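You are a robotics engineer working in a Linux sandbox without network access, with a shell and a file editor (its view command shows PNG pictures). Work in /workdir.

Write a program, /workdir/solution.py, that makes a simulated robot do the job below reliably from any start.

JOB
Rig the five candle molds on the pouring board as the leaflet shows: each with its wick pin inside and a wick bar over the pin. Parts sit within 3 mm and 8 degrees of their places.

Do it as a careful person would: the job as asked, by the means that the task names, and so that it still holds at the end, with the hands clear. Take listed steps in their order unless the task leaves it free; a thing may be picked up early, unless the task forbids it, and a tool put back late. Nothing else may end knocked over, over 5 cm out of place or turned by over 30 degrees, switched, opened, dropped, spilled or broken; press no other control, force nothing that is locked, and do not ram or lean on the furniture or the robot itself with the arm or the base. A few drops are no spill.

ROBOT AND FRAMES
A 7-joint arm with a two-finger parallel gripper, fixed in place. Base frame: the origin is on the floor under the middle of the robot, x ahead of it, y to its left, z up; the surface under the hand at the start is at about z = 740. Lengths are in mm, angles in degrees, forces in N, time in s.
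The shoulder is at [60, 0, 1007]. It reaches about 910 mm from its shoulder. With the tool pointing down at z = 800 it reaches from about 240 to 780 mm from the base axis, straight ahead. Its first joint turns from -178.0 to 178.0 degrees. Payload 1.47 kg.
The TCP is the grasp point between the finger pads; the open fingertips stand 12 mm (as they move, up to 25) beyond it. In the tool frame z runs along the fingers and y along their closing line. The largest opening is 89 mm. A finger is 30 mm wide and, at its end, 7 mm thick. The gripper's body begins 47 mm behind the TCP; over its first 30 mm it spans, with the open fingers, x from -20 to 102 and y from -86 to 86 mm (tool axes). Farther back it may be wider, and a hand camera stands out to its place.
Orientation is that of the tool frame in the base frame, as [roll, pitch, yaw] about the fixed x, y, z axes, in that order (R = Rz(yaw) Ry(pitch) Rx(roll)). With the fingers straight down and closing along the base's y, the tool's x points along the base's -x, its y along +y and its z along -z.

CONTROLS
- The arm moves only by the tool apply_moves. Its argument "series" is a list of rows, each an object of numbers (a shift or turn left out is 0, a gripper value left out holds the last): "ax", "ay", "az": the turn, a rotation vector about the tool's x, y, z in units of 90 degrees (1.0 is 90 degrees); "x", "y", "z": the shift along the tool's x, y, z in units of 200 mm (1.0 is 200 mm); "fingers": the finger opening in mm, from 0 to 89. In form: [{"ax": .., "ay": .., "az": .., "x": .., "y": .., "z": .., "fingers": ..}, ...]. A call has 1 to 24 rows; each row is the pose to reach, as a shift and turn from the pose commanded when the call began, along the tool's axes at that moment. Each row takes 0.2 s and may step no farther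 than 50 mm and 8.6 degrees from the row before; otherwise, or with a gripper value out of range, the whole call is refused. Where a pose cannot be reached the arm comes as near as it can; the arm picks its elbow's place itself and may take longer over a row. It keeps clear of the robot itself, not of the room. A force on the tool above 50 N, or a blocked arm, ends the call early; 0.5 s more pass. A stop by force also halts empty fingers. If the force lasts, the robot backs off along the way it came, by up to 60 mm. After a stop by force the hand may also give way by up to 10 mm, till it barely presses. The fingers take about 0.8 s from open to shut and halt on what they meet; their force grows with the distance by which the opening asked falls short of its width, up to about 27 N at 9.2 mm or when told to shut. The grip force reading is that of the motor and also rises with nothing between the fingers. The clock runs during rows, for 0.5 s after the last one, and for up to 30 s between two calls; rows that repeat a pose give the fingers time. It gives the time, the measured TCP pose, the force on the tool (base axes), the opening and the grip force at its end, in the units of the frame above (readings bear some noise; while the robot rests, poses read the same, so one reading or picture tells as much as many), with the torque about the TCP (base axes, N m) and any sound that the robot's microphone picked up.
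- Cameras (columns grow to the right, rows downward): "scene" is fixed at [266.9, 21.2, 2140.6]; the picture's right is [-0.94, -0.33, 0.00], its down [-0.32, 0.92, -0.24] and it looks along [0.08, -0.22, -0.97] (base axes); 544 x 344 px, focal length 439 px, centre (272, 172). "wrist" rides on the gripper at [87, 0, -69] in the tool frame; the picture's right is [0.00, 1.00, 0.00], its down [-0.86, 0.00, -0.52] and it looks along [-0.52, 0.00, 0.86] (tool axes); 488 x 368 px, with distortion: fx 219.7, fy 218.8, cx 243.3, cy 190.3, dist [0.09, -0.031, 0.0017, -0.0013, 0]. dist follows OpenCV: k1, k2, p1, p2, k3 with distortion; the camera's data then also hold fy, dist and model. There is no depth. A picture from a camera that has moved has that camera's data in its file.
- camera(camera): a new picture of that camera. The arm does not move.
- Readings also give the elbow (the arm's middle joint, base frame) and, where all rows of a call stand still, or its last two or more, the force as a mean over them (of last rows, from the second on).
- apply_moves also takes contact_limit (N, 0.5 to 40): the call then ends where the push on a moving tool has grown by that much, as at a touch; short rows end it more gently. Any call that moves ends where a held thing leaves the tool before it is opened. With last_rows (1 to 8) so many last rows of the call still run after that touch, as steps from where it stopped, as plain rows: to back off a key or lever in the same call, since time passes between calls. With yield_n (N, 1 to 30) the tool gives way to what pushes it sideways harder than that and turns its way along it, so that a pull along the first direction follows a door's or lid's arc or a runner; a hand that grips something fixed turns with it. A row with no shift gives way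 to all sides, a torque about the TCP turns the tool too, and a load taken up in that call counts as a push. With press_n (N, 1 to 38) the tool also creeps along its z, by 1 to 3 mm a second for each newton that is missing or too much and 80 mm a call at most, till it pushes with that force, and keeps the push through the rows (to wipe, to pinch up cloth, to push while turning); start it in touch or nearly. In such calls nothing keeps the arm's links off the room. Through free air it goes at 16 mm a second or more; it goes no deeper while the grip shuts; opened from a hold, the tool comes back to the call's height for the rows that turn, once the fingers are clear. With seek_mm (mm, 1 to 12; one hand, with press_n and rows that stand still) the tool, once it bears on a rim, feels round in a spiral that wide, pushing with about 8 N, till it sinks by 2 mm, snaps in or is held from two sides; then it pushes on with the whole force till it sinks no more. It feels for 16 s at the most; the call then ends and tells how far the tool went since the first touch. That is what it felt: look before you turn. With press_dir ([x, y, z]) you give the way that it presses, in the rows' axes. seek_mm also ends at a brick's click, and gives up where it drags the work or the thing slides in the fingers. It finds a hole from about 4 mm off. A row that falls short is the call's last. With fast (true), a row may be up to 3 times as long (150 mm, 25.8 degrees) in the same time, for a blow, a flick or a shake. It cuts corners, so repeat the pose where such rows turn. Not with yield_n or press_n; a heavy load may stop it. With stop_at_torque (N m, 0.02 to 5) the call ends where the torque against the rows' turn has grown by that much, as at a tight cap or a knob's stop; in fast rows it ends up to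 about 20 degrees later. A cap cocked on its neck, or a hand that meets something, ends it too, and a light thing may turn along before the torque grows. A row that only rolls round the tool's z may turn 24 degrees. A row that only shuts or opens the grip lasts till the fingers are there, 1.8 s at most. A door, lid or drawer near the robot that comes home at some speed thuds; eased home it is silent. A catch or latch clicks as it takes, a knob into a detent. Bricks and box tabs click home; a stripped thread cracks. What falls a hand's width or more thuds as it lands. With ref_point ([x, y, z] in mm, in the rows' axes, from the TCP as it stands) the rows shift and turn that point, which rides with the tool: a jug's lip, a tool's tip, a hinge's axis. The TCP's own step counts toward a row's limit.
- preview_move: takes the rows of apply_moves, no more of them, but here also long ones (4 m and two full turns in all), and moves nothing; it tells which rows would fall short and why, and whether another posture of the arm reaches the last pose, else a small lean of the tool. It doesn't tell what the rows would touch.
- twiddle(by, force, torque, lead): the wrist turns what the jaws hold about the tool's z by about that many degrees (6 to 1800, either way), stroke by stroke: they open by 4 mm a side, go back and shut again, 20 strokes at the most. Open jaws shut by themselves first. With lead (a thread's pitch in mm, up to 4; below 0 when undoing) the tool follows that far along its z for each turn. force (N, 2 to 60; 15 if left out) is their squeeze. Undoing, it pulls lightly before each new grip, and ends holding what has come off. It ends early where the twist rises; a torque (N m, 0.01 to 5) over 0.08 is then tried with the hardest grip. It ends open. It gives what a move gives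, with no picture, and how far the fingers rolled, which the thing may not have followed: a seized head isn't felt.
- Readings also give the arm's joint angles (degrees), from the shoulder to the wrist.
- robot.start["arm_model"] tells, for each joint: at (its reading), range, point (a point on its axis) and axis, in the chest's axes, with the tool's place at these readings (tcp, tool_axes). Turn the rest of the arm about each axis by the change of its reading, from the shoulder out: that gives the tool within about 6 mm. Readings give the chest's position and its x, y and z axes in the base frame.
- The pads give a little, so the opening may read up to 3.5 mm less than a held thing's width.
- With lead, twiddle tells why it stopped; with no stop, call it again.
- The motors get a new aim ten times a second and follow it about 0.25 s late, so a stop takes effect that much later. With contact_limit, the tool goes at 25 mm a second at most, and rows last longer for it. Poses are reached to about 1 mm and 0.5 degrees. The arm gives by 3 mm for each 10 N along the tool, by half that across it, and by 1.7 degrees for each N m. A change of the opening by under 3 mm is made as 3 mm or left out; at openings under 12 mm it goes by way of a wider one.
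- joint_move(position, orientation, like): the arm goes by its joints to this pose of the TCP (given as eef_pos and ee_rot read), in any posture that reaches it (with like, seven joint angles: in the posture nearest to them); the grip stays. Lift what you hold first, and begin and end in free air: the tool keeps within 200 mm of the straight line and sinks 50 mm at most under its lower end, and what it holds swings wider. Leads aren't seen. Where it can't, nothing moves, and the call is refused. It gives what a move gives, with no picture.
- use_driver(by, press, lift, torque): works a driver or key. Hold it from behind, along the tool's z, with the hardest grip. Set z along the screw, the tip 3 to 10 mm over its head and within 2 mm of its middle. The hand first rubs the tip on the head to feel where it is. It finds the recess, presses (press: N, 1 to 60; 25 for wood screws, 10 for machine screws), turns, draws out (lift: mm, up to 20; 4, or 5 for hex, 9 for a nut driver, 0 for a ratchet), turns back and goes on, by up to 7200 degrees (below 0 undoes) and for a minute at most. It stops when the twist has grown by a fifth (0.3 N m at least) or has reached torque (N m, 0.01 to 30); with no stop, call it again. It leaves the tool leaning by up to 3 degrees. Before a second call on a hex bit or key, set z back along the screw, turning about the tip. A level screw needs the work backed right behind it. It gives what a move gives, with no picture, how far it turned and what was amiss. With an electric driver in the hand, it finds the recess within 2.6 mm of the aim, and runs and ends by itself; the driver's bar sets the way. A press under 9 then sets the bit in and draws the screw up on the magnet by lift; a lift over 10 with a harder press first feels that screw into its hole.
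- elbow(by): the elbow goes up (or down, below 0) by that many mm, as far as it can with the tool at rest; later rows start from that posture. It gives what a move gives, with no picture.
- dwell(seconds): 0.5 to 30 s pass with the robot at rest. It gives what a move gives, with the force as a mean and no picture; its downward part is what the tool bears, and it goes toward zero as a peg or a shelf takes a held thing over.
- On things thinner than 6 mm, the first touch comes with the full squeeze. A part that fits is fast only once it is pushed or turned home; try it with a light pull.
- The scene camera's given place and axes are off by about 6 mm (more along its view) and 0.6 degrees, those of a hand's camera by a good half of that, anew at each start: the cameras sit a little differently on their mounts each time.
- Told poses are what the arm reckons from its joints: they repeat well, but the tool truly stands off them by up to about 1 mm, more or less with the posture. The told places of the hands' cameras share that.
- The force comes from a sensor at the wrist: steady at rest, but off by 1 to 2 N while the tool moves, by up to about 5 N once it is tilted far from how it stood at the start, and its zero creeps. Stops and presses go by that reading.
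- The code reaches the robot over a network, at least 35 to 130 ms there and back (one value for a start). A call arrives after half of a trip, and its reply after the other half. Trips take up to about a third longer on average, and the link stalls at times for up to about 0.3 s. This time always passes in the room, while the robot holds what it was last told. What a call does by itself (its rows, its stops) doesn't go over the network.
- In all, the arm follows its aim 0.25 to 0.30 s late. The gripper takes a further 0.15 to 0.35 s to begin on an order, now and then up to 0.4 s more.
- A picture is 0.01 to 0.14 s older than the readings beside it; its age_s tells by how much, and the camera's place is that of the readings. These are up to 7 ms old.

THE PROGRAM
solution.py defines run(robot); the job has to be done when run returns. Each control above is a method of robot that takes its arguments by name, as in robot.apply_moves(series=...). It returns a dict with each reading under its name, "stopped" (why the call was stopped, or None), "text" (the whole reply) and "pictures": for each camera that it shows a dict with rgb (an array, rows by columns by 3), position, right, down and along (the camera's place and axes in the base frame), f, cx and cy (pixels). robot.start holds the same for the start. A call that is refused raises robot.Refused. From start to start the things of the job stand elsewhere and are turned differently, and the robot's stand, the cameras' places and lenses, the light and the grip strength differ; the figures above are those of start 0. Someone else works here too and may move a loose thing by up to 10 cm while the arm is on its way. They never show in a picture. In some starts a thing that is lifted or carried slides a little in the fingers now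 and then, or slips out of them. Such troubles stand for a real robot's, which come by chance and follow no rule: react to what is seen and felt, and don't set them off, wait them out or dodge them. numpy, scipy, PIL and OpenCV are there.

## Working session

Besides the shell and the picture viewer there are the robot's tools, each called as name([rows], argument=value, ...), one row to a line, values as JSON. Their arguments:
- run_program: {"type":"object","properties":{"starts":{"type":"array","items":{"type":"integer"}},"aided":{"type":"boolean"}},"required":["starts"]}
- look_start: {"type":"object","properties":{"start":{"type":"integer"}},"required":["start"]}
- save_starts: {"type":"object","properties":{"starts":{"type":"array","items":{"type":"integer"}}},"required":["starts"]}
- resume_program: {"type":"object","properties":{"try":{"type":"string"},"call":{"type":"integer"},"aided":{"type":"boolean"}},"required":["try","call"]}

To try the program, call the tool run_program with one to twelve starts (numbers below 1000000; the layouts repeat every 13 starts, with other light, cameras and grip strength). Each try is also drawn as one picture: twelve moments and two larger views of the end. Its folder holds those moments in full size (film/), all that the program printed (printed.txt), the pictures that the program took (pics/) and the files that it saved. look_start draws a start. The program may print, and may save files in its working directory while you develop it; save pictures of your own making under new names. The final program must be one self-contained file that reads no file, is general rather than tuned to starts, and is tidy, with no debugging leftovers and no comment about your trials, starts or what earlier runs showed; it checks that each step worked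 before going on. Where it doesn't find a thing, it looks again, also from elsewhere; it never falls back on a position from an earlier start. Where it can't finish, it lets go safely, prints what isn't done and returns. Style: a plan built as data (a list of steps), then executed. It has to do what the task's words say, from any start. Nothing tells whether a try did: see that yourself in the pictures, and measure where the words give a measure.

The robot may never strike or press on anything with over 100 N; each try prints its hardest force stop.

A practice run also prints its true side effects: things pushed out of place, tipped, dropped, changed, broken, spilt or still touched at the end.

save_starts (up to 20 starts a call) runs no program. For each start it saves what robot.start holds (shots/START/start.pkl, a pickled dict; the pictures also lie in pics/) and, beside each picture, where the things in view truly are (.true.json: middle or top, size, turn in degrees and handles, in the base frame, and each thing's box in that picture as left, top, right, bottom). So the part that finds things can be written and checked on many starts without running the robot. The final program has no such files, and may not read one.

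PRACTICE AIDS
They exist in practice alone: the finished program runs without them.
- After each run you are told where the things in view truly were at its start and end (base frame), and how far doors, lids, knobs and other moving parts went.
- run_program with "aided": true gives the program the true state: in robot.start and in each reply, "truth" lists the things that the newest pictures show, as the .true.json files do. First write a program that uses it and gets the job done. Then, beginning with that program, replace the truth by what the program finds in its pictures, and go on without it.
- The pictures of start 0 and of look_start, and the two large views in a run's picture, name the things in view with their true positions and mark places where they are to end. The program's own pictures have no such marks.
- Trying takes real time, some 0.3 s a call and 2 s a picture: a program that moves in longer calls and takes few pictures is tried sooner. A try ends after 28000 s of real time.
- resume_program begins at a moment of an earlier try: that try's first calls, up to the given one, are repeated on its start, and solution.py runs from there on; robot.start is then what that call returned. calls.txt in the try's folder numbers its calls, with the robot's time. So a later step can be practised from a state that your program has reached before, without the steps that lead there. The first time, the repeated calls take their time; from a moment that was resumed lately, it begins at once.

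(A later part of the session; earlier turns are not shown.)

```bash
cd /workdir && cat src/d_arm.py src/e_bench.py
```

```text
# ------------------------------------------------------------------------------------------------
# The arm
# ------------------------------------------------------------------------------------------------

Posture = namedtuple("Posture", "elbow wrist spare")


class Trouble(Exception):
    """A step did not work out."""


class Arm:
    """Moves the tool through poses, and keeps the newest readings."""

    def __init__(self, robot):
        self.robot, self.reading = robot, robot.start
        model = robot.start["arm_model"]
        joints = np.array(model["point"]) + robot.start["chest position"]
        self.shoulder = joints[1]
        self.upper_arm = np.linalg.norm(joints[3] - joints[1])
        self.forearm = np.linalg.norm(joints[4] - joints[3])
        behind = joints[5] - model["tcp"] - robot.start["chest position"]
        self.wrist_back = -behind @ model["axis"][6]
        self.wrist_aside = np.linalg.norm(np.cross(behind, model["axis"][6]))
        self.mount = np.eye(4)
        self.camera_place = inverse(self.tool) @ View(robot.start["pictures"]["wrist"]).told

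    @property
    def tool(self):
        axes = Rotation.from_euler("xyz", self.reading["ee_rot"], degrees=True).as_matrix()
        return pose(self.reading["eef_pos"], axes)

    @property
    def opening(self):
        return self.reading["gripper_width"]

    def outward(self, point):
        return bearing(point - self.shoulder)

    def coordinates(self, tool):
        """Position, twist from outward, and tilt from straight down: moves are linear in these."""
        forward = tool[:3, 2]
        tilt = unit(np.array([forward[1], -forward[0], 0])) * angle_between(-UP, forward)
        yaw = bearing(turn(-tilt) @ tool[:3, 0])
        return np.r_[tool[:3, 3], wrap(yaw - self.outward(tool[:3, 3])), turn(UP * -yaw) @ tilt]

    def from_coordinates(self, values):
        yaw = self.outward(values[:3]) + values[3]
        return pose(values[:3], turn(UP * yaw) @ turn(values[4:]) @ DOWNWARD)

    def between(self, start, end, step):
        """Evenly spaced poses after start, up to end."""
        a, b = self.coordinates(start), self.coordinates(end)
        swing = abs(b[3] - a[3] + wrap(self.outward(b[:3]) - self.outward(a[:3])))
        count = int(np.ceil(max(np.linalg.norm(b[:3] - a[:3]) / step,
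                                np.hypot(np.linalg.norm(b[4:] - a[4:]), swing) / 6.5, 0.5)))
        return [self.from_coordinates(a + (b - a) * (k + 1) / count) for k in range(count)]

    def through(self, waypoints, step=35.0):
        poses = [self.tool]
        for waypoint in waypoints:
            poses += self.between(poses[-1], waypoint, step)
        return poses[1:]

    def posture(self, tool):
        """Where elbow and wrist are with the elbow up, and how much reach there is to spare."""
        flange = tool[:3, 3] - self.wrist_back * tool[:3, 2] - self.shoulder
        hinge = heading(bearing(flange) + 90)
        wrist = flange - self.wrist_aside * unit(np.cross(tool[:3, 2], hinge))
        span = np.linalg.norm(wrist)
        cosine = (span ** 2 + self.upper_arm ** 2 - self.forearm ** 2) / (2 * span * self.upper_arm)
        elbow = turn(-hinge * np.degrees(np.arccos(np.clip(cosine, -1, 1)))) @ wrist / span
        return Posture(self.shoulder + self.upper_arm * elbow, self.shoulder + wrist,
                       self.upper_arm + self.forearm - span)

    def run(self, poses, opening=None, **options):
        """Goes through closely spaced poses, as far as the first touch if one is asked for."""
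        for first in range(0, len(poses), 24):
            origin, rows = inverse(self.tool), []
            for target in poses[first:first + 24]:
                change = origin @ target
                spin = Rotation.from_matrix(change[:3, :3]).as_rotvec(degrees=True)
                values = np.r_[change[:3, 3] / 200, spin / 90].tolist()
                rows.append(dict(zip(("x", "y", "z", "ax", "ay", "az"), values)))
                if opening is not None:
                    rows[-1]["fingers"] = float(np.clip(opening, 0, 89))
            self.reading = self.robot.apply_moves(series=rows, **options)
            stopped = self.reading["stopped"]
            if stopped and options and "left the tool" not in stopped:
                return
            if stopped or np.linalg.norm(self.tool[:3, 3] - target[:3, 3]) > 6:
                raise Trouble(stopped or "the arm fell short")

    def move(self, *waypoints, step=35.0, opening=None):
        """Goes through waypoints in free air and comes to rest."""
        self.run(self.through(waypoints, step) + [waypoints[-1]], opening)

    def feel(self, *waypoints, step=8.0, force=5.0):
        """Goes through waypoints until it touches something. Tells how far it stayed above the last."""
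        self.run(self.through(waypoints, step), contact_limit=force)
        return self.tool[2, 3] - waypoints[-1][2, 3]

    def grip(self, opening):
        self.run([self.tool] * 3, opening)

    def pause(self, seconds):
        self.reading = self.robot.dwell(seconds=seconds)

    def is_wound(self, limit):
        """Whether the upper arm has rolled so far that the first joint may run out of range."""
        return abs(self.reading["joint angles"][2]) > limit

    def unwind(self, target):
        """Goes to a pose by the joints, into the posture with the elbow up, if there is a way."""
        like = [self.outward(target[:3, 3]), 10, 0, 95, 0, 75, 0]
        angles = Rotation.from_matrix(target[:3, :3]).as_euler("xyz", degrees=True)
        with suppress(self.robot.Refused):
            self.reading = self.robot.joint_move(position=target[:3, 3].tolist(),
                                                 orientation=angles.tolist(), like=like)

    def rest_pose(self, table):
        """A pose high above the near side of the table, clear of everything."""
        yaw = self.outward(self.tool[:3, 3])
        x, y, _ = self.shoulder + 430 * heading(yaw)
        return pose((x, y, table + 280), leaning(yaw, 0))

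    def look(self):
        picture = self.robot.camera(camera="wrist")["pictures"]["wrist"]
        return View(picture, self.mount, self.tool, self.opening)

    def viewpoint(self, point, distance, twist=0.0, lean=0.0, slant=15.0):
        """A tool pose within reach whose camera sees the point slant degrees off the tool's axis."""
        sight = turn([0, -slant, 0]) @ UP * distance
        for more in range(0, 40, 5):
            axes = leaning(self.outward(point) + twist, lean + more)
            tool = pose(point - axes @ (sight + self.camera_place[:3, 3]), axes)
            if self.posture(tool).spare > 15:
                break
        return tool

# ------------------------------------------------------------------------------------------------
# What is known of the bench
# ------------------------------------------------------------------------------------------------

def leaflet_surface():
    """Points on the two faces of the leaflet's stand and on its ends."""
    across, up, back = grid((-1, 0, 0), (1, 1, 1), 0.05).T
    shell = (abs(across) > 0.99) | (back < 0.01) | (back > 0.99)
    front = -up * LEAFLET_HEIGHT * np.tan(np.radians(LEAFLET_LEAN))
    depth = front - back * (1 - up) * LEAFLET_DEPTH
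    return np.c_[across * LEAFLET_HALF, depth, up * LEAFLET_HEIGHT][shell]


SURE_SCORE, LEAD_SCORE = 0.85, 0.45
CLAMP_BOXES = [((-234, -13, 0), (-208, 13, 9)), ((208, -13, 0), (234, 13, 9))]
BOARD_BOXES = [((-BOARD_HALF[0], -BOARD_HALF[1], 0), (*BOARD_HALF, BOARD_TOP)), *CLAMP_BOXES]
BOARD_SURFACE = np.concatenate([grid(low[:2] + high[2:], high, 6) for low, high in BOARD_BOXES]
                               + [BOARD_EDGES.points])
LEAFLET_SURFACE = leaflet_surface()

# The place of one part. Slots are listed in the order of the leaflet: pins, molds, bars.
Slot = namedtuple("Slot", "kind seat")
SLOTS = [Slot(kind or seat, seat) for kind in ("pin", None, "bar") for seat in SEATS]


def slots_below(slot):
    return [other for other in SLOTS[:SLOTS.index(slot)] if other.seat == slot.seat]


class Part:
    """A part and its pose. It counts as fallen if it is not upright on the table or in a slot."""

    def __init__(self, kind, matrix, trust=1.0, fallen=False):
        self.kind, self.pose, self.trust, self.fallen = kind, matrix, trust, fallen

    @property
    def points(self):
        return apply(self.pose, surface(self.kind))

    @property
    def middle(self):
        return middle(self.kind, self.pose)

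    def overlaps(self, other):
        return overlapping(self.kind, self.pose, other.kind, other.pose)


class Bench:
    """The board, the leaflet, the loose parts, and the parts that are in their slots."""

    def __init__(self, board, leaflet):
        self.board, self.leaflet = board, leaflet
        self.loose, self.rigged = [], {}

    @property
    def table(self):
        return self.board[2, 3]

    @property
    def parts(self):
        return self.loose + list(self.rigged.values())

    @property
    def fallen(self):
        return [part for part in self.loose if part.fallen]

    @property
    def missing(self):
        """The kinds of the parts whose whereabouts are not known, the large ones first."""
        lack = Counter(slot.kind for slot in SLOTS) - Counter(part.kind for part in self.parts)
        return sorted(lack.elements(), key=lambda kind: (kind not in SEATS, kind))

    def place_of(self, slot):
        """The pose in which the part of a slot has to end."""
        if slot.kind == "bar":
            return self.board @ level(SEATS[slot.seat], 0, SEAT_FLOOR + MOLD_HEIGHT, 90)
        return self.board @ level(SEATS[slot.seat], 0, SEAT_FLOOR)

    def is_open(self, slot):
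        return slot not in self.rigged and all(below in self.rigged for below in slots_below(slot))

    def is_covered(self, slot):
        return any(slot in slots_below(other) for other in self.rigged)

    def forget(self, part):
        """Takes a part off the lists, along with what rests on it."""
        gone = {slot for slot, other in self.rigged.items() if other is part}
        self.loose = [other for other in self.loose if other is not part]
        self.rigged = {slot: other for slot, other in self.rigged.items()
                       if gone.isdisjoint([slot, *slots_below(slot)])}

    def obstacles(self, without=None, seat=None):
        """Points on everything but one part and what is in one seat, each with a radius."""
        parts = self.loose + [part for slot, part in self.rigged.items() if slot.seat != seat]
        groups = [(apply(self.board, BOARD_SURFACE), 1.0), (apply(self.leaflet, LEAFLET_SURFACE), 9.0)]
        groups += [(part.points, 1.5) for part in parts if part is not without]
        return np.concatenate([np.c_[points, np.full(len(points), radius)] for points, radius in groups])

    def on_table(self, point):
        x, y, _ = apply(inverse(self.board), point)
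        return WORK_AREA[0][0] < x < WORK_AREA[1][0] and WORK_AREA[0][1] < y < WORK_AREA[1][1]

    def mask(self, view, parts, boxes=()):
        """The pixels that are not taken up by the hand, the leaflet, these parts and these boxes."""
        free = view.free.copy()
        view.cover(free, apply(self.leaflet, LEAFLET_SURFACE * 1.02))
        for part in parts:
            view.cover(free, part.points)
        for box in boxes:
            view.cover(free, apply(self.board, box_corners(*box)))
        return free

    def note(self, view, fading=0.9):
        """Adds the parts that a picture shows standing on the table, or refines their poses."""
        others = self.fallen + list(self.rigged.values())
        below = apply(inverse(self.board), view.eye)
        low = np.maximum(below[:2] - below[2], np.array(WORK_AREA[0]) - 40)
        high = np.minimum(below[:2] + below[2], np.array(WORK_AREA[1]) + 40)
        for part in self.loose:
            part.trust *= fading
        for kind, fit in find_standing(view, self.board, low, high, self.mask(view, others),
                                       self.mask(view, others, BOARD_BOXES)):
            distance = np.linalg.norm(view.eye - fit.pose[:3, 3])
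            part = Part(kind, fit.pose, fit.support * fit.seen ** 2 * min(1, 250 / distance))
            rivals = [old for old in self.loose if old.overlaps(part)]
            if self.on_table(part.middle) and all(
                    part.trust > old.trust and not old.fallen for old in rivals):
                self.loose = [old for old in self.loose if old not in rivals] + [part]

    def shows(self, views, part, slot=None):
        """Whether pictures show an upright part in its pose; in a slot, to the tolerance asked.

        None if no picture has a plain view of it.
        """
        others = self.loose + [other for place, other in self.rigged.items()
                               if slot is None or place.seat != slot.seat]
        boxes, fits = BOARD_BOXES if slot is None and part.kind not in SEATS else [], []
        for view in views:
            sight = view.eye - part.middle
            distance = np.linalg.norm(sight)
            if distance < 380 and angle_between(sight, UP) < 58 and view.sees(part.middle):
                before = [other for other in others if other is not part
                          and np.linalg.norm(view.eye - other.middle) < distance + 20]
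                fit = fit_standing(view, part.kind, part.pose, self.mask(view, before, boxes))
                change = inverse(part.pose) @ fit.pose
                if fit.seen > 0.8:
                    fits.append([fit.support, *change[:2, 3], bearing(change[:3, 0])])
        if not fits:
            return None
        support, x, y, yaw = np.median(fits, axis=0)
        if slot is None:
            return bool(support > 0.35 and np.hypot(x, y) < 5)
        return bool(support > 0.48 and np.hypot(x, y) < 2.5 and abs(yaw) < 6)

    def check(self, views):
        """Forgets the upright parts that the pictures show not to be there. Returns them."""
        entries = [(part, None) for part in self.loose if not part.fallen]
        entries += [(part, slot) for slot, part in self.rigged.items() if not self.is_covered(slot)]
        gone = [part for part, slot in entries if self.shows(views, part, slot) is False]
        for part in gone:
            self.forget(part)
        return gone

    def search(self, views, kind, centre):
        """The likeliest pose of one more part of a kind in these pictures, and its score."""
        alike = {"bar": ["bar"], "pin": ["pin", *SEATS]}.get(kind, SEATS)
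        known = [part for part in self.parts if part.kind in alike]
        clues = []
        for view in views:
            area = np.zeros_like(view.free)
            cells = apply(self.board, grid((*WORK_AREA[0], 0), (*WORK_AREA[1], 0), 25))
            view.cover(area, cells[np.linalg.norm(cells - view.eye, axis=1) < 520], 1)
            free = cv2.erode(self.mask(view, known, CLAMP_BOXES), np.ones((5, 5), np.uint8))
            clues.append(Clues(view, kind, free * area))
        matrix, score = locate(clues, np.r_[centre[:2], self.table])
        return (rolled_bar(views, matrix) if kind == "bar" else matrix), score

    def admit(self, kind, matrix):
        """Lists a part that was found, as upright on the table or as fallen."""
        part = Part(kind, matrix, fallen=True)
        if tilt_of(kind, matrix) < 10 and part.middle[2] - height_of(kind) / 2 < self.table + 3:
            part = Part(kind, level(*part.middle[:2], self.table, bearing(matrix[:3, 0])))
        self.loose.append(part)

    def review(self, views, centre, least):
        """Brings the lists up to date with pictures from around a point.

        A missing part counts as found from the score least on. Returns the places at which one
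        may lie, and which call for a closer look.
        """
        def is_near(point):
            return np.linalg.norm((point - centre)[:2]) < 120

        for part in self.fallen:
            if is_near(part.middle):
                self.forget(part)
        for _ in range(3):
            for slot in filter(self.is_open, SLOTS):
                part = Part(slot.kind, self.place_of(slot))
                if slot.kind in self.missing and self.shows(views, part, slot):
                    self.rigged[slot] = part
            leads, settled = [], set()
            for kind in self.missing:
                if kind not in settled:
                    matrix, score = self.search(views, kind, centre)
                    point = middle(kind, matrix)
                    if score > least and is_near(point):
                        self.admit(kind, matrix)
                        continue
                    settled.add(kind)
                    if score > LEAD_SCORE:
                        leads.append(point)
            if not self.check(views):
                break
        return leads
```

```bash
cd /workdir && cat src/f_plan.py src/z_dev.py
```

```text
# ------------------------------------------------------------------------------------------------
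# Choosing grasps and ways
# ------------------------------------------------------------------------------------------------

# grip is the pose of the tool in the part's frame. A grasp that is not snug lets the part turn
# in the fingers, so it only serves to bring the part to a free spot.
Grasp = namedtuple("Grasp", "grip width opening snug")
SNUG_DIRECTIONS = {"bar": (0, 90, 180, 270), "oval": (90, 270), "round": (), "pin": (),
                   **{shape: faces for shape, (_, faces) in POLYGONS.items()}}
LEANS = (0, 10, -10, 20, -20, 30, -30, 40, 50, 60)
SLIDES = (0, 9, -9, 15, -15, 24, -24, 33, -33)
VIEW_ANGLES = [(0, 35), (-90, -8), (0, -8), (90, -8), (-50, 30), (50, 30), (-90, 20), (90, 20),
               (0, 15), (-30, 45), (30, 45)]
TIP_GAP, CARRY, RELEASE = 3.0, 128.0, 9.0
REGRASP_COST, LYING_COST = 12.0, 50.0


def lowest(tool, opening):
    """The height of the lowest corner of the fingertips."""
    return apply(tool, box_corners((-15, -opening / 2 - 7, 0),
                                   (15, opening / 2 + 7, fingertip(opening))))[:, 2].min()


def distances(points, boxes):
    """How far each point is from the nearest of several boxes."""
    low, high = np.array(boxes).transpose(1, 0, 2)[:, :, None]
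    return np.sqrt((np.maximum(np.maximum(low - points, points - high), 0) ** 2).sum(2).min(0))


def carried(kind, grasp):
    """Points on a held part, in the tool frame."""
    return apply(inverse(grasp.grip), surface(kind))


def variants(kind, matrix):
    """The poses of a part that look the same as this one."""
    return [matrix @ level(0, 0, 0, yaw) for yaw in range(0, 360, SYMMETRY[kind] or 15)]


def closings(part):
    """The lines along which the fingers can close on a part: direction, snugness and cost."""
    kind, axes = part.kind, part.pose[:3, :3]
    length = axes[:, long_axis(kind)]
    faces = [axes @ heading(angle) for angle in SNUG_DIRECTIONS[kind]]
    faces += [axes[:, 2], -axes[:, 2]] * (kind == "bar")
    found = [(face, True, (face[2] / 0.18) ** 2 + 3 * abs(face @ length))
             for face in faces if abs(face[2]) < 0.37]
    for direction in heading(bearing(length) + np.arange(0, 360, 15.0)):
        if abs(direction @ length) < (0.51 if kind == "bar" else 0.1):
            found.append((direction, not faces, 4.0 * bool(faces)))
    return found


def make_grasp(part, closing, lean, slide, rise, table):
    """The tool's pose in a part's frame, the width there and how far the pads reach over it."""
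    kind, length = part.kind, part.pose[:3, long_axis(part.kind)]
    ahead = unit(np.cross(UP, closing))
    axes = np.c_[ahead, closing, np.cross(ahead, closing)] @ turn([0, lean, 0])
    centre, upper = {"pin": (36, 28), "bar": (BAR_SIDE / 2, 0)}.get(kind, (32.5, 32.5 - BITE))
    anchor = apply(part.pose, UP * (centre + upper * part.pose[2, 2]))
    anchor = anchor + slide * (length if abs(length @ ahead) > 0.5 else ahead)
    local = (part.points - anchor) @ axes
    width = 2 * abs(local[(abs(local[:, 0]) < 18) & (local[:, 2] < BITE + 2), 1]).max(initial=1)
    tool = pose(anchor - axes[:, 2] * (fingertip(width) - BITE), axes)
    floor = max(table, part.points[:, 2].min()) + TIP_GAP
    tool = shifted(tool, UP * (max(floor - lowest(tool, width), 0) + rise))
    grip = inverse(part.pose) @ tool
    core = surface(kind) if kind == "bar" else grid((0, 0, 0), UP * height_of(kind), 2)
    x, _, z = apply(inverse(grip), core).T
    return grip, width, np.minimum(15 - abs(x), fingertip(width) - z).max()


class Planner:
    """Weighs poses of the tool by reach and by the room around the hand."""

    def __init__(self, arm, bench):
        self.arm, self.bench = arm, bench
        self.failures = []                  # poses of the tool at which a grasp came to nothing

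    def room(self, tool, opening, obstacles, held=None):
        """The least distance from the hand, the forearm and a held part to anything else."""
        boxes = finger_boxes(opening) + HAND_BOXES
        if held is not None:
            boxes.append((held.min(0), held.max(0)))
        local = apply(inverse(tool), obstacles[:, :3])
        near = (abs(local[:, :2] - [25, 0]) < 130).all(1) & (local[:, 2] < 130)
        hand = (distances(local[near], boxes) - obstacles[near, 3]).min(initial=50)
        elbow, wrist, _ = self.arm.posture(tool)
        links = wrist + np.outer([0, 0.2, 0.4, 0.6], elbow - wrist)
        forearm = np.linalg.norm(obstacles[::3, None, :3] - links, axis=2).min() - 75
        corners = apply(tool, HAND_CORNERS)
        table = min(corners[:, 2].min(), wrist[2] - 70) - self.bench.table
        wall = apply(inverse(self.bench.leaflet), corners)[:, 1].min() + LEAFLET_DEPTH
        return min(hand, forearm, table, wall)

    def raised(self, tool, held=None):
        """The pose straight above at which hand and held part pass over everything."""
        points = HAND_CORNERS if held is None else np.r_[HAND_CORNERS, held]
        bottom = min(lowest(tool, 17.0), apply(tool, points)[:, 2].min())
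        return shifted(tool, UP * max(self.bench.table + CARRY - bottom, 0))

    def cost(self, tool, opening, obstacles, held=None):
        """How awkward a pose is to go down to; infinite where it can't be done."""
        twist, *tilt = self.arm.coordinates(tool)[3:]
        if abs(twist) + 0.7 * np.linalg.norm(tilt) > 140:
            return np.inf
        spares = [self.arm.posture(each).spare for each in (tool, self.raised(tool, held))]
        room = self.room(tool, opening, obstacles) if 6 < min(spares) and max(spares) < 460 else 0
        if room < 2:
            return np.inf
        return ((twist / 100) ** 2 + (max(40 - min(spares), max(spares) - 400, 0) / 17) ** 2
                + (max(14 - room, 0) / 4) ** 2)

    def grasps(self, part, worth=lambda cost: True):
        """Yields the ways to take a part with their costs, as long as they are worth a try."""
        obstacles = self.bench.obstacles(part)
        slides = SLIDES if part.fallen or part.kind == "bar" else (0,)
        rises = (0, 3, 6, 8, 10) if part.fallen else (0,)
        options = [(extra + (lean / 22) ** 2 + (slide / 12) ** 2 + rise / 4,
                    closing, snug, lean, slide, rise) for (closing, snug, extra), lean, slide, rise
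                   in product(closings(part), LEANS, slides, rises)]
        for base, closing, snug, *shape in sorted(options, key=lambda option: option[0]):
            if not worth(base):
                return
            grip, width, overlap = make_grasp(part, closing, *shape, self.bench.table)
            held = apply(inverse(grip), surface(part.kind))
            if (overlap < (3 if part.kind == "pin" else 4.5) or distances(held, HAND_BOXES).min() < 3
                    or width > (8 if part.kind == "pin" else 76)):
                continue
            tool = part.pose @ grip
            base += (max(8 - overlap, 0) / 2.5) ** 2 + 8 * sum(
                np.linalg.norm((tool - failed)[:3] * [150, 150, 150, 1]) < 60 for failed in self.failures)
            cost, opening = min((extra + self.cost(tool, opening, obstacles, held), opening)
                                for opening, extra in ((min(width + 22, 88), 0), (width + 12, 1.5)))
            if worth(base + cost) and cost < np.inf:
                yield base + cost, Grasp(grip, width, opening, snug and not part.fallen)

    def slot_goal(self, part, grasp, slot):
        """The easiest of the poses in which a held part fills a slot, with its cost."""
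        held, obstacles = carried(part.kind, grasp), self.bench.obstacles(part, slot.seat)
        return min(((self.cost(goal @ grasp.grip, grasp.width + RELEASE, obstacles, held), goal)
                    for goal in variants(part.kind, self.bench.place_of(slot))),
                   key=lambda option: option[0])

    def spots(self, part):
        """Free spots on the table in front of the board, each with a cost, the best first."""
        others, found = self.bench.obstacles(part)[:, :2], []
        for place in apply(self.bench.board, grid((-320, 130, 0), (320, 290, 0), 40)):
            clear = np.linalg.norm(others - place[:2], axis=1).min()
            if clear > 45 and 380 < np.linalg.norm((place - self.arm.shoulder)[:2]) < 660:
                way = np.linalg.norm(place - part.middle)
                found.append((way / 200 + (max(85 - clear, 0) / 12) ** 2, place))
        return sorted(found, key=lambda spot: spot[0])

    def stances(self, part, grasp):
        """The leans of the tool at which a held part can be set down, each with a cost."""
        kind, found = part.kind, []
        up_x, _, up_z = grasp.grip[2, :3]
        exact = wrap(np.degrees(np.arctan2(up_x, -up_z)), 360 if kind == "pin" else 180)
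        for lean in np.r_[exact, -55:80:5] if part.fallen else [exact]:
            axes = leaning(0, lean) @ grasp.grip[:3, :3].T
            # A part that is let go at a smaller tilt than this rocks upright by itself.
            share = tilt_of(kind, pose(axes=axes)) / {"pin": 12, "bar": 32}.get(kind, 6)
            slope = 90 - angle_between(axes[:, long_axis(kind)], UP) + 8 * (kind == "pin")
            if -56 < lean < 80 and share < 1:
                found.append((6 * share ** 2 + (lean / 30) ** 2, lean))
            elif -56 < lean < 80 and abs(slope) < 4:
                found.append((LYING_COST + (lean / 30) ** 2, lean))
        return sorted(found)[:5]

    def spot_goal(self, part, grasp, spots, bound=np.inf):
        """The easiest pose to set a held part down in, if possible upright, with its cost."""
        best, held = (bound, None), carried(part.kind, grasp)
        obstacles, table = self.bench.obstacles(part), self.bench.table
        for (extra, lean), (base, place) in product(self.stances(part, grasp), spots[:8]):
            for twist in (0, 60, -60):
                if extra + base + (twist / 100) ** 2 >= best[0]:
                    break
                tool = pose(axes=leaning(self.arm.outward(place) + twist, lean))
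                points = apply(tool, held)
                gap = max(points[:, 2].min() + 2 - lowest(tool, grasp.width), 0)
                if gap < (5 if part.kind == "bar" else 2):
                    tool[:3, 3] = *(place - points.mean(0))[:2], table + gap - points[:, 2].min()
                    cost = self.cost(tool, grasp.width + RELEASE, obstacles, held)
                    best = min(best, (extra + base + gap / 2 + cost, tool @ inverse(grasp.grip)),
                               key=lambda option: option[0])
        return best

    def best_grasp(self, part, slot=None):
        """The easiest grasp that brings a part to a slot, or else to a free spot, with its cost."""
        best, chosen, spots = np.inf, None, self.spots(part)
        detour = REGRASP_COST if slot else 0
        for cost, grasp in self.grasps(part, lambda cost: cost < best):
            if slot and grasp.snug and (rest := self.slot_goal(part, grasp, slot)[0]) < best - cost:
                best, chosen = cost + rest, grasp
            rest, goal = self.spot_goal(part, grasp, spots, best - cost - detour)
            if goal is not None:
                best, chosen = cost + detour + rest, grasp
        return best, chosen

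    def effort(self, part):
        """The cost of the easiest grasp of a part."""
        best = np.inf
        for cost, grasp in self.grasps(part, lambda cost: cost < best):
            best = min(best, cost + 3 * (not grasp.snug))
        return best

    def is_cramped(self, part):
        """Whether a loose part will be much harder to take once its turn has come."""
        empty, filled = (Bench(self.bench.board, self.bench.leaflet) for _ in range(2))
        filled.rigged = {slot: Part(slot.kind, filled.place_of(slot)) for slot in SLOTS
                         if slot.kind != "bar" or part.kind == "bar"}
        now, then = (Planner(self.arm, bench).effort(part) for bench in (empty, filled))
        return then > max(now + 2, 5)

    def viewpoints(self, point):
        """Up to four tool poses from which the camera sees a point from different sides."""
        obstacles, chosen = self.bench.obstacles(), []
        for twist, lean in VIEW_ANGLES:
            tool = self.raised(self.arm.viewpoint(point, 260, twist, lean, 20))
            eye = (tool @ self.arm.camera_place)[:3, 3]
            if self.cost(tool, 0, obstacles) < 4.5 and all(
                    np.linalg.norm(eye - other) > 70 for *_, other in chosen):
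                chosen.append((twist, tool, eye))
        return [tool for _, tool, _ in sorted(chosen[:4], key=lambda view: view[0])]

    def route(self, target, opening, held=None, into_slot=False):
        """Waypoints of a clear way from where the tool is to a pose in free air.

        The way to a slot runs beside the board, if it can, rather than over the finished work.
        """
        obstacles, start, ways = self.bench.obstacles(), self.arm.tool, []
        if into_slot:
            side = np.sign(apply(inverse(self.bench.board), start[:3, 3])[1])
            ways.append([shifted(target, 100 * side * self.bench.board[:3, 1]), target])
        ways.append([target])
        halfway = (self.arm.coordinates(start) + self.arm.coordinates(target)) / 2
        inward = -heading(self.arm.outward(halfway[:3]))
        for back, up in ((0, 40), (70, 0), (70, 60), (150, 60), (220, 120), (-70, 60)):
            shift = np.r_[back * inward + up * UP, np.zeros(4)]
            ways.append([self.arm.from_coordinates(halfway + shift), target])
            ways.append([shifted(start, shift[:3]), shifted(target, shift[:3]), target])
        needed = min(12, *(self.room(end, opening, obstacles, held) - 1 for end in (start, target)))
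        for way in ways:
            if all(2 < self.arm.posture(tool).spare < 465
                   and self.room(tool, opening, obstacles, held) > needed
                   for tool in self.arm.through(way, 25.0)):
                return way
        raise Trouble("there is no clear way")


# ---- development only ----
import pickle as _pickle, sys as _sys, random as _random, time as _time, traceback as _tb
INJECT = 0.0
_LOG, _TEXT, _JOB, _N, _S = [], [], [None], [0], dict(count=None, part=None, rnd=None)
def log(*a):
    _TEXT.append(f"[{_N[0]}] " + " ".join(str(x) for x in a))
def _b(p):
    return apply(inverse(_JOB[0].bench.board), p).round().astype(int).tolist()
def print(*a): log("PRINT", *a)
class _Robot:
    def __init__(self, robot): self._r, self.start, self.Refused, self.last = robot, robot.start, robot.Refused, robot.start
    def __getattr__(self, name):
        f = getattr(self._r, name)
        def call(**k):
            job = _JOB[0]
            if name == "apply_moves" and job.part is not None and INJECT:
                rnd = _S["rnd"] = _S["rnd"] or _random.Random(int(abs(job.bench.board[0, 3]) * 1e4))
                if _S["part"] is not job.part:
                    _S["part"] = job.part
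                    _S["count"] = (rnd.randint(3, 18) if rnd.random() < .8 else rnd.randint(18, 40)) if rnd.random() < INJECT else None
                if _S["count"] is not None:
                    rows = k["series"]
                    if _S["count"] < len(rows):
                        c = _S["count"]; _S["count"] = None
                        rows = (rows + [rows[-1]] * 3)[:min(c + 3, 24)]
                        f(**{**k, "series": [dict(r, fingers=min(job.arm.opening + 7, 89)) if i >= c else r for i, r in enumerate(rows)]})
                        r = f(series=[dict(fingers=0.0)] * 2); _N[0] += 2; self.last = r
                        log("INJECT", job.part.kind, _b(np.array(r["eef_pos"])))
                        return dict(r, stopped="injected: the held thing left the tool")
                    _S["count"] -= len(rows)
            r = f(**k); _N[0] += 1
            if "eef_pos" in r:
                self.last = r
                if r["stopped"] and "as was asked" not in str(r["stopped"]): log("  !", r["stopped"][:70], "width", r["gripper_width"], r["ft_force"])
            if name == "joint_move": log("  unwound", np.round(r["joint angles"]), r["stopped"], r["time"])
            if name == "camera" and k["camera"] == "wrist":
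                fr = _sys._getframe(2); names = []
                while fr and len(names) < 2: names.append(fr.f_code.co_name); fr = fr.f_back
                _LOG.append(dict(n=_N[0], pic=r["pictures"]["wrist"], truth=r.get("truth"), tool=job.arm.tool, opening=job.arm.opening, mount=job.arm.mount, name="<".join(names),
                                 board=job.bench and job.bench.board, leaflet=job.bench and job.bench.leaflet, reading={a: b for a, b in self.last.items() if a not in ("pictures", "truth", "arm_model")},
                                 kind=job.part and job.part.kind, grip=job.grasp.grip if job.part else None,
                                 loose=job.bench and [(p.kind, p.pose, p.fallen) for p in job.bench.loose], rigged=job.bench and [(tuple(s), p.pose) for s, p in job.bench.rigged.items()]))
            return r
        return call
def _wrap(cls, name, before=None, after=None):
    f = getattr(cls, name)
    def g(self, *a, **k):
        if before: before(self, *a, **k)
        r = f(self, *a, **k)
        if after: after(r, self, *a, **k)
        return r
    setattr(cls, name, g)
def _p(p): return f"{p.kind}@{_b(p.middle)}" + (f" tilt{tilt_of(p.kind, p.pose):.0f}" if p.fallen else "")
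_wrap(Job, "__init__", lambda s, r: _JOB.__setitem__(0, s))
_wrap(Job, "attempt", lambda s, st: log("STEP", st.name))
_wrap(Job, "survey", None, lambda r, s: log("survey", s.bench.board[:3, 3].round(1), len(s.bench.loose), s.bench.missing, [_p(p) for p in s.cramped]))
_wrap(Job, "pick", lambda s, p, g, sl=None: log(" pick", _p(p), s.arm.coordinates(p.pose @ g.grip)[3:].round(), round(g.width), g.snug), lambda r, s, *a: log("  closed", s.grasp.width))
_wrap(Job, "look_around", lambda s, p, l: log(" around", _b(p)), lambda r, s, p, l: log("  missing", s.bench.missing, "fallen", [_p(q) for q in s.bench.fallen], "rigged", len(s.bench.rigged), "leads", [_b(q) for q in r]))
_wrap(Job, "lower", None, lambda r, s, *a: log("  lower", round(r, 1), s.arm.coordinates(s.arm.tool)[3:].round(), s.arm.reading["ft_force"]))
_wrap(Bench, "search", None, lambda r, s, v, k, c: log("  search", k, len(v), round(r[1], 2), _b(middle(k, r[0])), round(tilt_of(k, r[0]))))
_wrap(Bench, "check", None, lambda r, s, v: r and log("  gone", [_p(p) for p in r]))
_fh = fit_held
def fit_held(view, kind, expected):
    f = _fh(view, kind, expected); d = (f.pose - expected)[:3, 3]
    if f.support < .55 or abs(d).max() > 2.5: log("  held", round(f.support, 2), d.round(1))
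    return f
_run = run
def run(robot):
    try:
        _run(_Robot(robot))
    finally:
        open("log.txt", "w").write("\n".join(_TEXT) + "\n")
        for e in _LOG: e["pic"] = {k: v for k, v in e["pic"].items() if k != "rgb"}
        _pickle.dump(_LOG, open("log.pkl", "wb"))
        _sys.stdout.write("\n".join(t[:110] for t in _TEXT if "PRINT" in t or "INJECT" in t)[-700:] + "\n")
```

```bash
cd /workdir && cat src/g_job.py; cat lg.sh; cat dv.py; cat r1.py r3.py
```

```text
# ------------------------------------------------------------------------------------------------
# The job
# ------------------------------------------------------------------------------------------------

BOARD_VIEWS = [(-90, 0), (-90, -25), (0, 0), (0, 25), (90, 0), (90, 25)]        # twist, lean
TABLE_PLACES = [(-300, 170), (0, 170), (300, 170), (300, -60), (0, -60), (-300, -60)]
SEARCH_PLACES = [*product(range(-440, 441, 220), (-90, 110, 300)), (-330, -240), (330, -240)]
NUDGES = [(0, 0), (0, 0), (1.5, 0), (-1.5, 0), (0, 1.5), (0, -1.5)]


class Job:
    """The things that the robot can do, and what it has learnt so far."""

    def __init__(self, robot):
        self.robot, self.arm = robot, Arm(robot)
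        self.bench = self.planner = None
        self.part = self.grasp = None       # what is in the hand
        self.doubts = []                    # places at which things may not be as listed
        self.cramped = []                   # parts that have to be moved before the rigging
        self.searches = 0                   # searches of the whole table since the last find
        self.upset = self.inspected = False

    # ---- Looking

    def survey(self):
        """Finds the board, the leaflet and the parts, and learns how the hand's camera sits."""
        arm = self.arm
        arm.mount = np.eye(4)
        scene = View(self.robot.camera(camera="scene")["pictures"]["scene"])
        board = guess_board(scene, arm.shoulder, 900, 6)[1]
        first = arm.viewpoint(board[:3, 3], 360, 0, 10, 10)
        arm.unwind(first)
        arm.move(first, opening=0)
        views = [arm.look()]
        guess = guess_board(views[0], board[:3, 3], 350, 3)[1]
        fit = max((fit_board(views[0], guess @ level(0, 0, 0, yaw)) for yaw in (0, 180)),
                  key=lambda fit: fit.support)
        if fit.support < 0.3:
            arm.unwind(level(0, 0, 0, 50) @ arm.rest_pose(TABLE_ABOUT + 100))
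            raise Trouble("the board is not in view")
        board = fit.pose
        tools = [arm.viewpoint(board[:3, 3] + UP * 30, 230, *angles, 20) for angles in BOARD_VIEWS]
        tools += [arm.viewpoint(apply(board, [x, y, 0]), 330, 0, 20, 20) for x, y in TABLE_PLACES]
        for tool in tools:
            if arm.is_wound(60):
                arm.move(rest := arm.rest_pose(board[2, 3]))
                arm.unwind(rest)
            arm.move(tool)
            views.append(arm.look())
        fits = [(view, fit_board(view, board)) for view in views]
        fits = [(view, fit.pose) for view, fit in fits if fit.support > 0.45 and fit.seen > 0.3]
        if len(fits) < 4:
            raise Trouble("the board does not show clearly")
        arm.mount, board = calibrate(*zip(*fits))
        for view in views:
            view.camera = view.told @ arm.mount
        leaflet = find_leaflet(views[-3:], board)
        if leaflet is None:
            raise Trouble("the leaflet is not in view")
        self.bench = Bench(board, leaflet)
        self.planner = Planner(arm, self.bench)
        for view in views[-6:]:
            self.bench.note(view, 1.0)
        self.cramped = [part for part in self.bench.loose
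                        if part.kind != "pin" and self.planner.is_cramped(part)]

    def look_around(self, point, least):
        """Looks at a place from several sides and brings the lists of parts up to date."""
        views, centre = [], np.r_[point[:2], self.bench.table + 20]
        for tool in self.planner.viewpoints(centre):
            with suppress(Trouble):
                self.travel(tool, 0)
                views.append(self.arm.look())
        return self.bench.review(views, centre, least) if len(views) > 1 else []

    def look_over(self, places, least):
        """Looks at places, and wherever they lead, until there is nothing more to look for."""
        seen, most = [], len(places) + 5
        while places and len(seen) < most:
            seen.append(places.pop(0))
            leads = self.look_around(seen[-1], least)
            if self.bench.fallen or not self.bench.missing:
                self.searches = 0
                return
            places[:0] = [lead for lead in leads
                          if min(np.linalg.norm((lead - place)[:2]) for place in seen) > 50]

    def take_stock(self):
        self.look_over([self.doubts.pop()], SURE_SCORE)

    def search_table(self):
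        """Looks all over the table for missing parts; each time it makes do with less."""
        places = list(apply(self.bench.board, [(x, y, 0) for x, y in SEARCH_PLACES]))
        places.sort(key=lambda place: np.linalg.norm(place - self.arm.tool[:3, 3]))
        self.searches += 1
        self.look_over(places, SURE_SCORE - 0.12 * (self.searches - 1))

    def inspect(self):
        """Looks over the finished board."""
        self.inspected = True
        self.doubts += [apply(self.bench.board, [x, 0, 0]) for x in (90, -90)]

    # ---- Handling

    def travel(self, target, opening=None, into_slot=False):
        """Goes to a pose in free air, unwinding the arm on the way if it needs that."""
        arm, held = self.arm, self.part and carried(self.part.kind, self.grasp)
        width = max(opening or 0, arm.opening)
        if arm.is_wound(100 if self.part else 45):
            rest = arm.rest_pose(self.bench.table)
            arm.move(*self.planner.route(rest, width, held))
            arm.unwind(rest)
        arm.move(*self.planner.route(target, width, held, into_slot), opening=opening)

    def choose(self, parts, slot=None):
        """The part that is easiest to take, and its grasp."""
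        options = [(*self.planner.best_grasp(part, slot), part) for part in parts]
        _, grasp, part = min(options, key=lambda option: option[0], default=(0, None, None))
        return part, grasp

    def confirm(self, part, grasp):
        """Looks at a standing part from above, and returns it as it truly stands."""
        self.travel(self.planner.raised(part.pose @ grasp.grip), 70)
        view, bench = self.arm.look(), self.bench
        bench.forget(part)
        gone = bench.check([view])
        bench.note(view)
        self.doubts += [other.middle for other in gone if other.kind in bench.missing]
        for found in bench.loose:
            if found.kind == part.kind and found.overlaps(part):
                if part.kind != "bar" or hole_shows(view, found.pose):
                    return found
                bench.forget(found)
        raise Trouble(f"the {part.kind} is not as it was seen")

    def fit_in_fingers(self, part, yaws=(0,)):
        view = self.arm.look()
        free = view.free if part.kind == "pin" else view.whole
        return max((fit_standing(view, part.kind, part.pose @ level(0, 0, 0, yaw), free)
                    for yaw in yaws), key=lambda fit: fit.support)

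    def pick(self, part, grasp, slot=None):
        """Takes a part and lifts it."""
        arm, upright = self.arm, not part.fallen
        if upright and part in self.bench.loose:
            part, grasp = self.choose([self.confirm(part, grasp)], slot)
        if grasp is None:
            raise Trouble(f"the {part.kind} can't be taken")
        tool = part.pose @ grasp.grip
        above = shifted(tool, 48 * unit(UP - tool[:3, 1] * tool[2, 1]))
        self.travel(self.planner.raised(above), grasp.opening)
        if arm.feel(above, tool, force=6) > 3:
            self.planner.failures.append(tool)
            raise Trouble(f"the hand met something above the {part.kind}")
        if upright and (fit := self.fit_in_fingers(part)).support < 0.3 < fit.seen:
            self.bench.forget(part)
            raise Trouble(f"the {part.kind} is not between the fingers")
        arm.grip(0)
        self.bench.forget(part)
        if arm.opening < 0.4 * grasp.width or arm.opening > grasp.width + 6:
            self.planner.failures.append(tool)
            raise Trouble(f"the fingers did not close on the {part.kind}")
        if upright:
            fit = self.fit_in_fingers(part, (0,) if grasp.snug else range(-45, 46, 5))
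            part.pose = fit.pose if fit.support > 0.4 else part.pose
        self.part = part
        self.grasp = grasp._replace(grip=inverse(part.pose) @ arm.tool, width=arm.opening)
        arm.move(self.planner.raised(arm.tool, carried(part.kind, self.grasp)), step=20)

    def is_holding(self):
        return self.part is not None and self.arm.opening > max(self.grasp.width / 2, 2)

    def watch(self):
        """Looks how the upright part sits in the fingers now, and returns its pose."""
        arm = self.arm
        if not self.is_holding():
            raise Trouble(f"the {self.part.kind} slipped out")
        view, expected = arm.look(), arm.tool @ inverse(self.grasp.grip)
        fit = fit_held(view, self.part.kind, expected)
        slid = np.linalg.norm(view.project(fit.pose[:3, 3]) - view.project(expected[:3, 3]))
        if fit.support > 0.45 and slid > 0.7:
            self.grasp = self.grasp._replace(grip=inverse(fit.pose) @ arm.tool)
        return arm.tool @ inverse(self.grasp.grip)

    def lower(self, goal, floor):
        """Lowers the held part until it bears, with the fingertips above a floor."""
        tool = goal @ self.grasp.grip
        depth = min(10, lowest(tool, self.arm.opening) - floor - 1.2)
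        force = 9 if self.part.kind in SEATS else 4
        return self.arm.feel(shifted(tool, -UP * depth), step=1.2, force=force) - depth

    def release(self):
        """Opens the fingers a little, rises, and opens them wide."""
        arm = self.arm
        narrow = self.part is not None and self.part.kind == "bar"
        self.part = self.grasp = None
        arm.grip(arm.opening + RELEASE + (-2 if narrow else 2))
        arm.move(self.planner.raised(arm.tool), step=15)
        arm.move(shifted(arm.tool, UP * 25), opening=70)

    def put_in(self, slot, goal):
        """Puts the held part in its slot and checks that it sits there."""
        arm, bench, kind = self.arm, self.bench, slot.kind
        gap = {"bar": 28, "pin": 11}.get(kind, 15)
        self.travel(self.planner.raised(goal @ self.grasp.grip, carried(kind, self.grasp)), None, True)
        self.watch()
        for nudge in NUDGES:
            aim = shifted(goal, (*nudge, 0))
            arm.feel(shifted(aim @ self.grasp.grip, UP * gap))
            self.watch()
            arm.move(shifted(aim @ self.grasp.grip, UP * gap), step=10)
            self.lower(aim, goal[2, 3])
            height = self.watch()[2, 3] - goal[2, 3]
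            if height < 3.8:
                break
            arm.move(shifted(arm.tool, UP * max(gap - height, 4)), step=10)
        else:
            raise Trouble(f"the {kind} does not go in")
        self.release()
        bench.rigged[slot] = Part(kind, goal)
        self.inspected = False
        self.doubts += [part.middle for part in bench.check([arm.look()])]

    def set_down(self):
        """Sets the held part down on a free spot, upright if the grasp allows that."""
        arm, bench, part = self.arm, self.bench, self.part
        goal = self.planner.spot_goal(part, self.grasp, self.planner.spots(part))[1]
        if goal is None:
            raise Trouble(f"there is no free spot for the {part.kind}")
        self.travel(self.planner.raised(goal @ self.grasp.grip, carried(part.kind, self.grasp)))
        if not part.fallen:
            self.watch()
        if arm.feel(shifted(goal @ self.grasp.grip, UP * 10)) < 2:
            self.lower(goal, bench.table)
        self.release()
        if part.fallen:
            self.doubts.append(goal[:3, 3])
        else:
            bench.loose.append(Part(part.kind, level(*goal[:2, 3], bench.table, bearing(goal[:3, 0]))))

    # ---- Steps

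    def rig(self, slot):
        """Brings a part to a slot; by way of a free spot if one grasp won't do."""
        parts = [part for part in self.bench.loose if part.kind == slot.kind]
        if not parts:
            raise Trouble(f"no {slot.kind} was found")
        part, grasp = self.choose(parts, slot)
        if grasp is None:
            self.clear_around(part)
            return
        self.pick(part, grasp, slot)
        cost, goal = self.planner.slot_goal(self.part, self.grasp, slot)
        if self.grasp.snug and cost < REGRASP_COST + 8:
            self.put_in(slot, goal)
        else:
            self.set_down()

    def move_aside(self, part):
        """Brings a part to a free spot. Tells whether it could be taken."""
        grasp = self.planner.best_grasp(part)[1]
        if grasp is not None:
            if part.fallen or part not in self.bench.loose:
                self.doubts.append(part.middle)
            self.pick(part, grasp)
            self.set_down()
        return grasp is not None

    def clear_around(self, part):
        """Takes away the nearest thing that keeps the hand from a part."""
        bench = self.bench
        others = [other for other in bench.loose if other is not part]
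        others += [other for slot, other in bench.rigged.items() if not bench.is_covered(slot)]
        gaps = [np.linalg.norm(other.points[:, None, :2] - part.points[:, :2], axis=2).min()
                for other in others]
        if not any(self.move_aside(others[k]) for k in np.argsort(gaps) if gaps[k] < 70):
            raise Trouble(f"the {part.kind} can't be taken")

    def make_room(self):
        """Moves a part out of the way that the rigged board would block."""
        wanted = self.cramped.pop()
        for part in self.bench.loose:
            if part.kind == wanted.kind and part.overlaps(wanted):
                self.move_aside(part)
                return

    def set_upright(self):
        """Picks up a fallen part, the uppermost first."""
        fallen = sorted(self.bench.fallen, key=lambda part: -part.middle[2])
        if not any(self.move_aside(part) for part in fallen):
            self.clear_around(fallen[0])

    def free_hand(self):
        """After a trouble: sets down what is still held, and brings the hand up."""
        self.arm.pause(1.5)
        if self.is_holding():
            held = carried(self.part.kind, self.grasp)
            self.arm.move(self.planner.raised(self.arm.tool, held), step=15)
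            self.set_down()
        elif lowest(self.arm.tool, self.arm.opening) < self.bench.table + CARRY - 5:
            self.release()
        self.part, self.upset = None, False

    def attempt(self, step):
        """Does a step, and notes where it went wrong if it does."""
        try:
            step.act()
        except (Trouble, self.robot.Refused) as trouble:
            print(f"{step.name}: {trouble}")
            if self.bench is not None:
                self.upset = True
                self.doubts.append(self.arm.tool[:3, 3])

    def withdraw(self):
        """Lets go of anything, on whatever is beneath it, and takes the hand away."""
        if self.bench is None:
            return
        with suppress(Trouble, self.robot.Refused):
            if self.is_holding():
                above = lowest(self.arm.tool, self.arm.opening) - self.bench.table
                self.arm.feel(shifted(self.arm.tool, -UP * (above - TIP_GAP)), step=4)
                self.release()
            self.travel(self.arm.rest_pose(self.bench.table), 80)


# A step is due while its test says so, and is tried only so many times.
Step = namedtuple("Step", "name is_due act tries")


def build_plan(job):
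    """The steps of the job. The first one that is due is always done next."""
    def is_open(slot):
        return job.bench.is_open(slot)

    return [
        Step("find the board", lambda: job.bench is None, job.survey, 4),
        Step("free the hand", lambda: job.upset, job.free_hand, 80),
        Step("take stock", lambda: job.doubts, job.take_stock, 120),
        Step("pick up a fallen part", lambda: job.bench.fallen, job.set_upright, 16),
        Step("search the table", lambda: job.bench.missing and job.searches < 3, job.search_table, 9),
        Step("make room", lambda: job.cramped, job.make_room, 6),
        *[Step(f"{slot.kind} in the {slot.seat} seat", partial(is_open, slot),
               partial(job.rig, slot), 6) for slot in SLOTS],
        Step("inspect", lambda: not job.inspected, job.inspect, 4),
    ]


def run(robot):
    job = Job(robot)
    plan, tried = build_plan(job), Counter()
    while step := next((step for step in (plan if job.bench else plan[:1])
                        if tried[step.name] < step.tries and step.is_due()), None):
        tried[step.name] += 1
        job.attempt(step)
    job.withdraw()
    undone = [slot for slot in SLOTS if job.bench is None or slot not in job.bench.rigged]
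    for slot in undone:
        print(f"Not done: {slot.kind} in the {slot.seat} seat.")
    if not undone:
        print("All five molds are rigged.")
for d in runs/$1; do echo == $d; grep -v "STEP\|closed\|lower -\?[012]\.\|  pick .*True\|unwound.*None\|held 0.[5-9]\| around \|missing \[\] fallen \[\]\|  ! \|survey.* 15 \|PRINT.*inject" $d/log.txt | sed 's/ rigged [0-9]*//; s/leads \[\]//; s/fallen \[\]//; s/; the commanded.*//' | cut -c1-130 | head -${2:-45}; done
from lib import *; from sheet import sheet; import pickle,glob,json,sys
np.set_printoptions(suppress=True,linewidth=200,precision=2)
def kind_of(n): return {'wick pin':'pin','wick bar':'bar','hexagonal mold':'hexagon'}.get(n,n.split()[0])
def load(run):
    d=glob.glob(f'/workdir/runs/{run}')[0]; L=pickle.load(open(d+'/log.pkl','rb'))
    P=sorted(glob.glob(d+'/pics/*_wrist.png'),key=lambda p:int(p.split('/')[-1].split('_')[0]))[1:]
    assert len(P)==len(L),(len(P),len(L))
    for e,p in zip(L,P): e['file']=p
    return L
def rgb(e): return cv2.imread(e['file'])[...,::-1].copy()
def view(e,mount=None): return View({**e['pic'],'rgb':rgb(e)},e['mount'] if mount is None else mount,e['tool'],e['opening'])
def things(e):
    t=e['truth']; t=t['things'] if isinstance(t,dict) else t
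    return [x for x in (t or []) if x['name']!='leaflet']
def expected(e): return e['tool']@inverse(e['grip']) if e.get('grip') is not None and e['name']!='left' else e['part']
def true_of(e):
    c=middle(e['kind'],expected(e)); T=[t for t in things(e) if kind_of(t['name'])==e['kind']]
    return min(T,key=lambda t:np.linalg.norm(t['centre']-c)) if T else None
def draw(im,v,pts,col=(0,255,255),s=1):
    for p in v.project(pts): cv2.circle(im,tuple(np.round(((p+.5)*s-.5)*16).astype(int)),8,col,-1,cv2.LINE_AA,4)
def show(E,out='v/a.png',cols=4,s=1,crop=None):
    ims=[rgb(e) for e in E]
    if crop: ims=[i[crop[1]:crop[3],crop[0]:crop[2]] for i in ims]
    sheet(ims,cols,out,s,[f"{e['n']} {e['name']}" for e in E])
def runs_of(args): return [d.split('/')[-1] for a in args for d in sorted(glob.glob('/workdir/runs/'+a))]
def bench_of(e):
    b=Bench(e['board'],e['leaflet']); b.loose=[Part(k,p,fallen=f) for k,p,f in e['loose']]; b.rigged={Slot(*s):Part(s[0],p) for s,p in e['rigged']}
    return b
def groups(run):
    L=load(run); G=[]; last=None
    lines=[l for l in open(f'/workdir/runs/{run}/log.txt') if ' around [' in l]
    starts=[(int(l[1:l.index(']')]),json.loads(l[l.index('around')+7:])) for l in lines]
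    for i,(n,c) in enumerate(starts):
        end=starts[i+1][0] if i+1<len(starts) else 1e9
        E=[e for e in L if n<e['n']<=end and e['name'].startswith('look_around')]
        if E: G.append((E[-1]['n'],apply(E[0]['board'],np.array([c[0],c[1],20.])),E))
    return {n:(c,E) for n,c,E in G}
from dv import *
import lib
cap=[]
class C(Clues):
    def __init__(s,*a): super().__init__(*a); cap.append(s)
lib.Clues=C
ims=[];labs=[]
for a in sys.argv[1:]:
    run,n,kind=a.split(':'); c,E=groups(run)[int(n)]
    b=bench_of(E[-1]); V=[view(e) for e in E]
    for p in b.fallen:
        if np.linalg.norm((p.middle-c)[:2])<120: b.forget(p)
    cap.clear(); m,s=b.search(V,kind,c)
    print(a,round(s,2),apply(inverse(b.board),middle(kind,m)),len(things(E[-1])))
    for e,v,cl in zip(E,V,cap):
        im=rgb(e); draw(im,v,apply(m,surface(kind)),(0,255,255))
        ims.append(im); labs.append(a)
    for e,v,cl in zip(E,V,cap):
        if len(sys.argv)<4: ims.append((np.dstack([cl.colour[...,0]*cl.colour[...,1]]*2+[cl.colour[...,1]*.3])*255).astype(np.uint8)); labs.append('')
sheet(ims,4,'v/a.png',0.85,labs)
from dv import *
import time
from multiprocessing import Pool
def one(a):
    run,n=a; c,E=groups(run)[n]
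    if not things(E[-1]) or len(E)<2: return []
    b=bench_of(E[-1]); V=[view(e) for e in E]; B=inverse(b.board); out=[]
    for p in b.fallen:
        if np.linalg.norm((p.middle-c)[:2])<120: b.forget(p)
    T={}
    for e in E:
        for t in things(e): T[tuple(t['centre'])]=t
    for k in set(b.missing):
        un=[t for t in T.values() if kind_of(t['name'])==k and not any(p.kind==k and np.linalg.norm(p.middle-t['centre'])<12 for p in b.parts)]
        t0=time.time(); m,s=b.search(V,k,c); dt=time.time()-t0
        d=min([np.linalg.norm((t['centre']-c)[:2]) for t in un],default=999)
        err=min([np.linalg.norm(t['centre']-middle(k,m)) for t in un],default=999)
        out.append((run,n,k,len(V),round(d),round(err,1),round(s,2),round(np.linalg.norm((middle(k,m)-c)[:2])),round(tilt_of(k,m)),round(dt,1)))
    return out
if __name__=='__main__':
    A=[]
    for a in sys.argv[1:]:
        run,_,lim=a.partition(':')
        for r in runs_of([run]): A+=[(r,n) for n in groups(r) if not lim or eval(lim)]
    with Pool(2) as P: R=[x for o in P.map(one,A) for x in o]
    pickle.dump(R,open('v/r3.pkl','wb'))
    for x in R:
        if (x[4]<280 and (x[5]>3 or x[6]<1.2)) or (x[5]>30 and x[6]>0.4): print(*x)
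    print('null',np.percentile([x[6] for x in R if x[5]>30],[50,90,100]))
```

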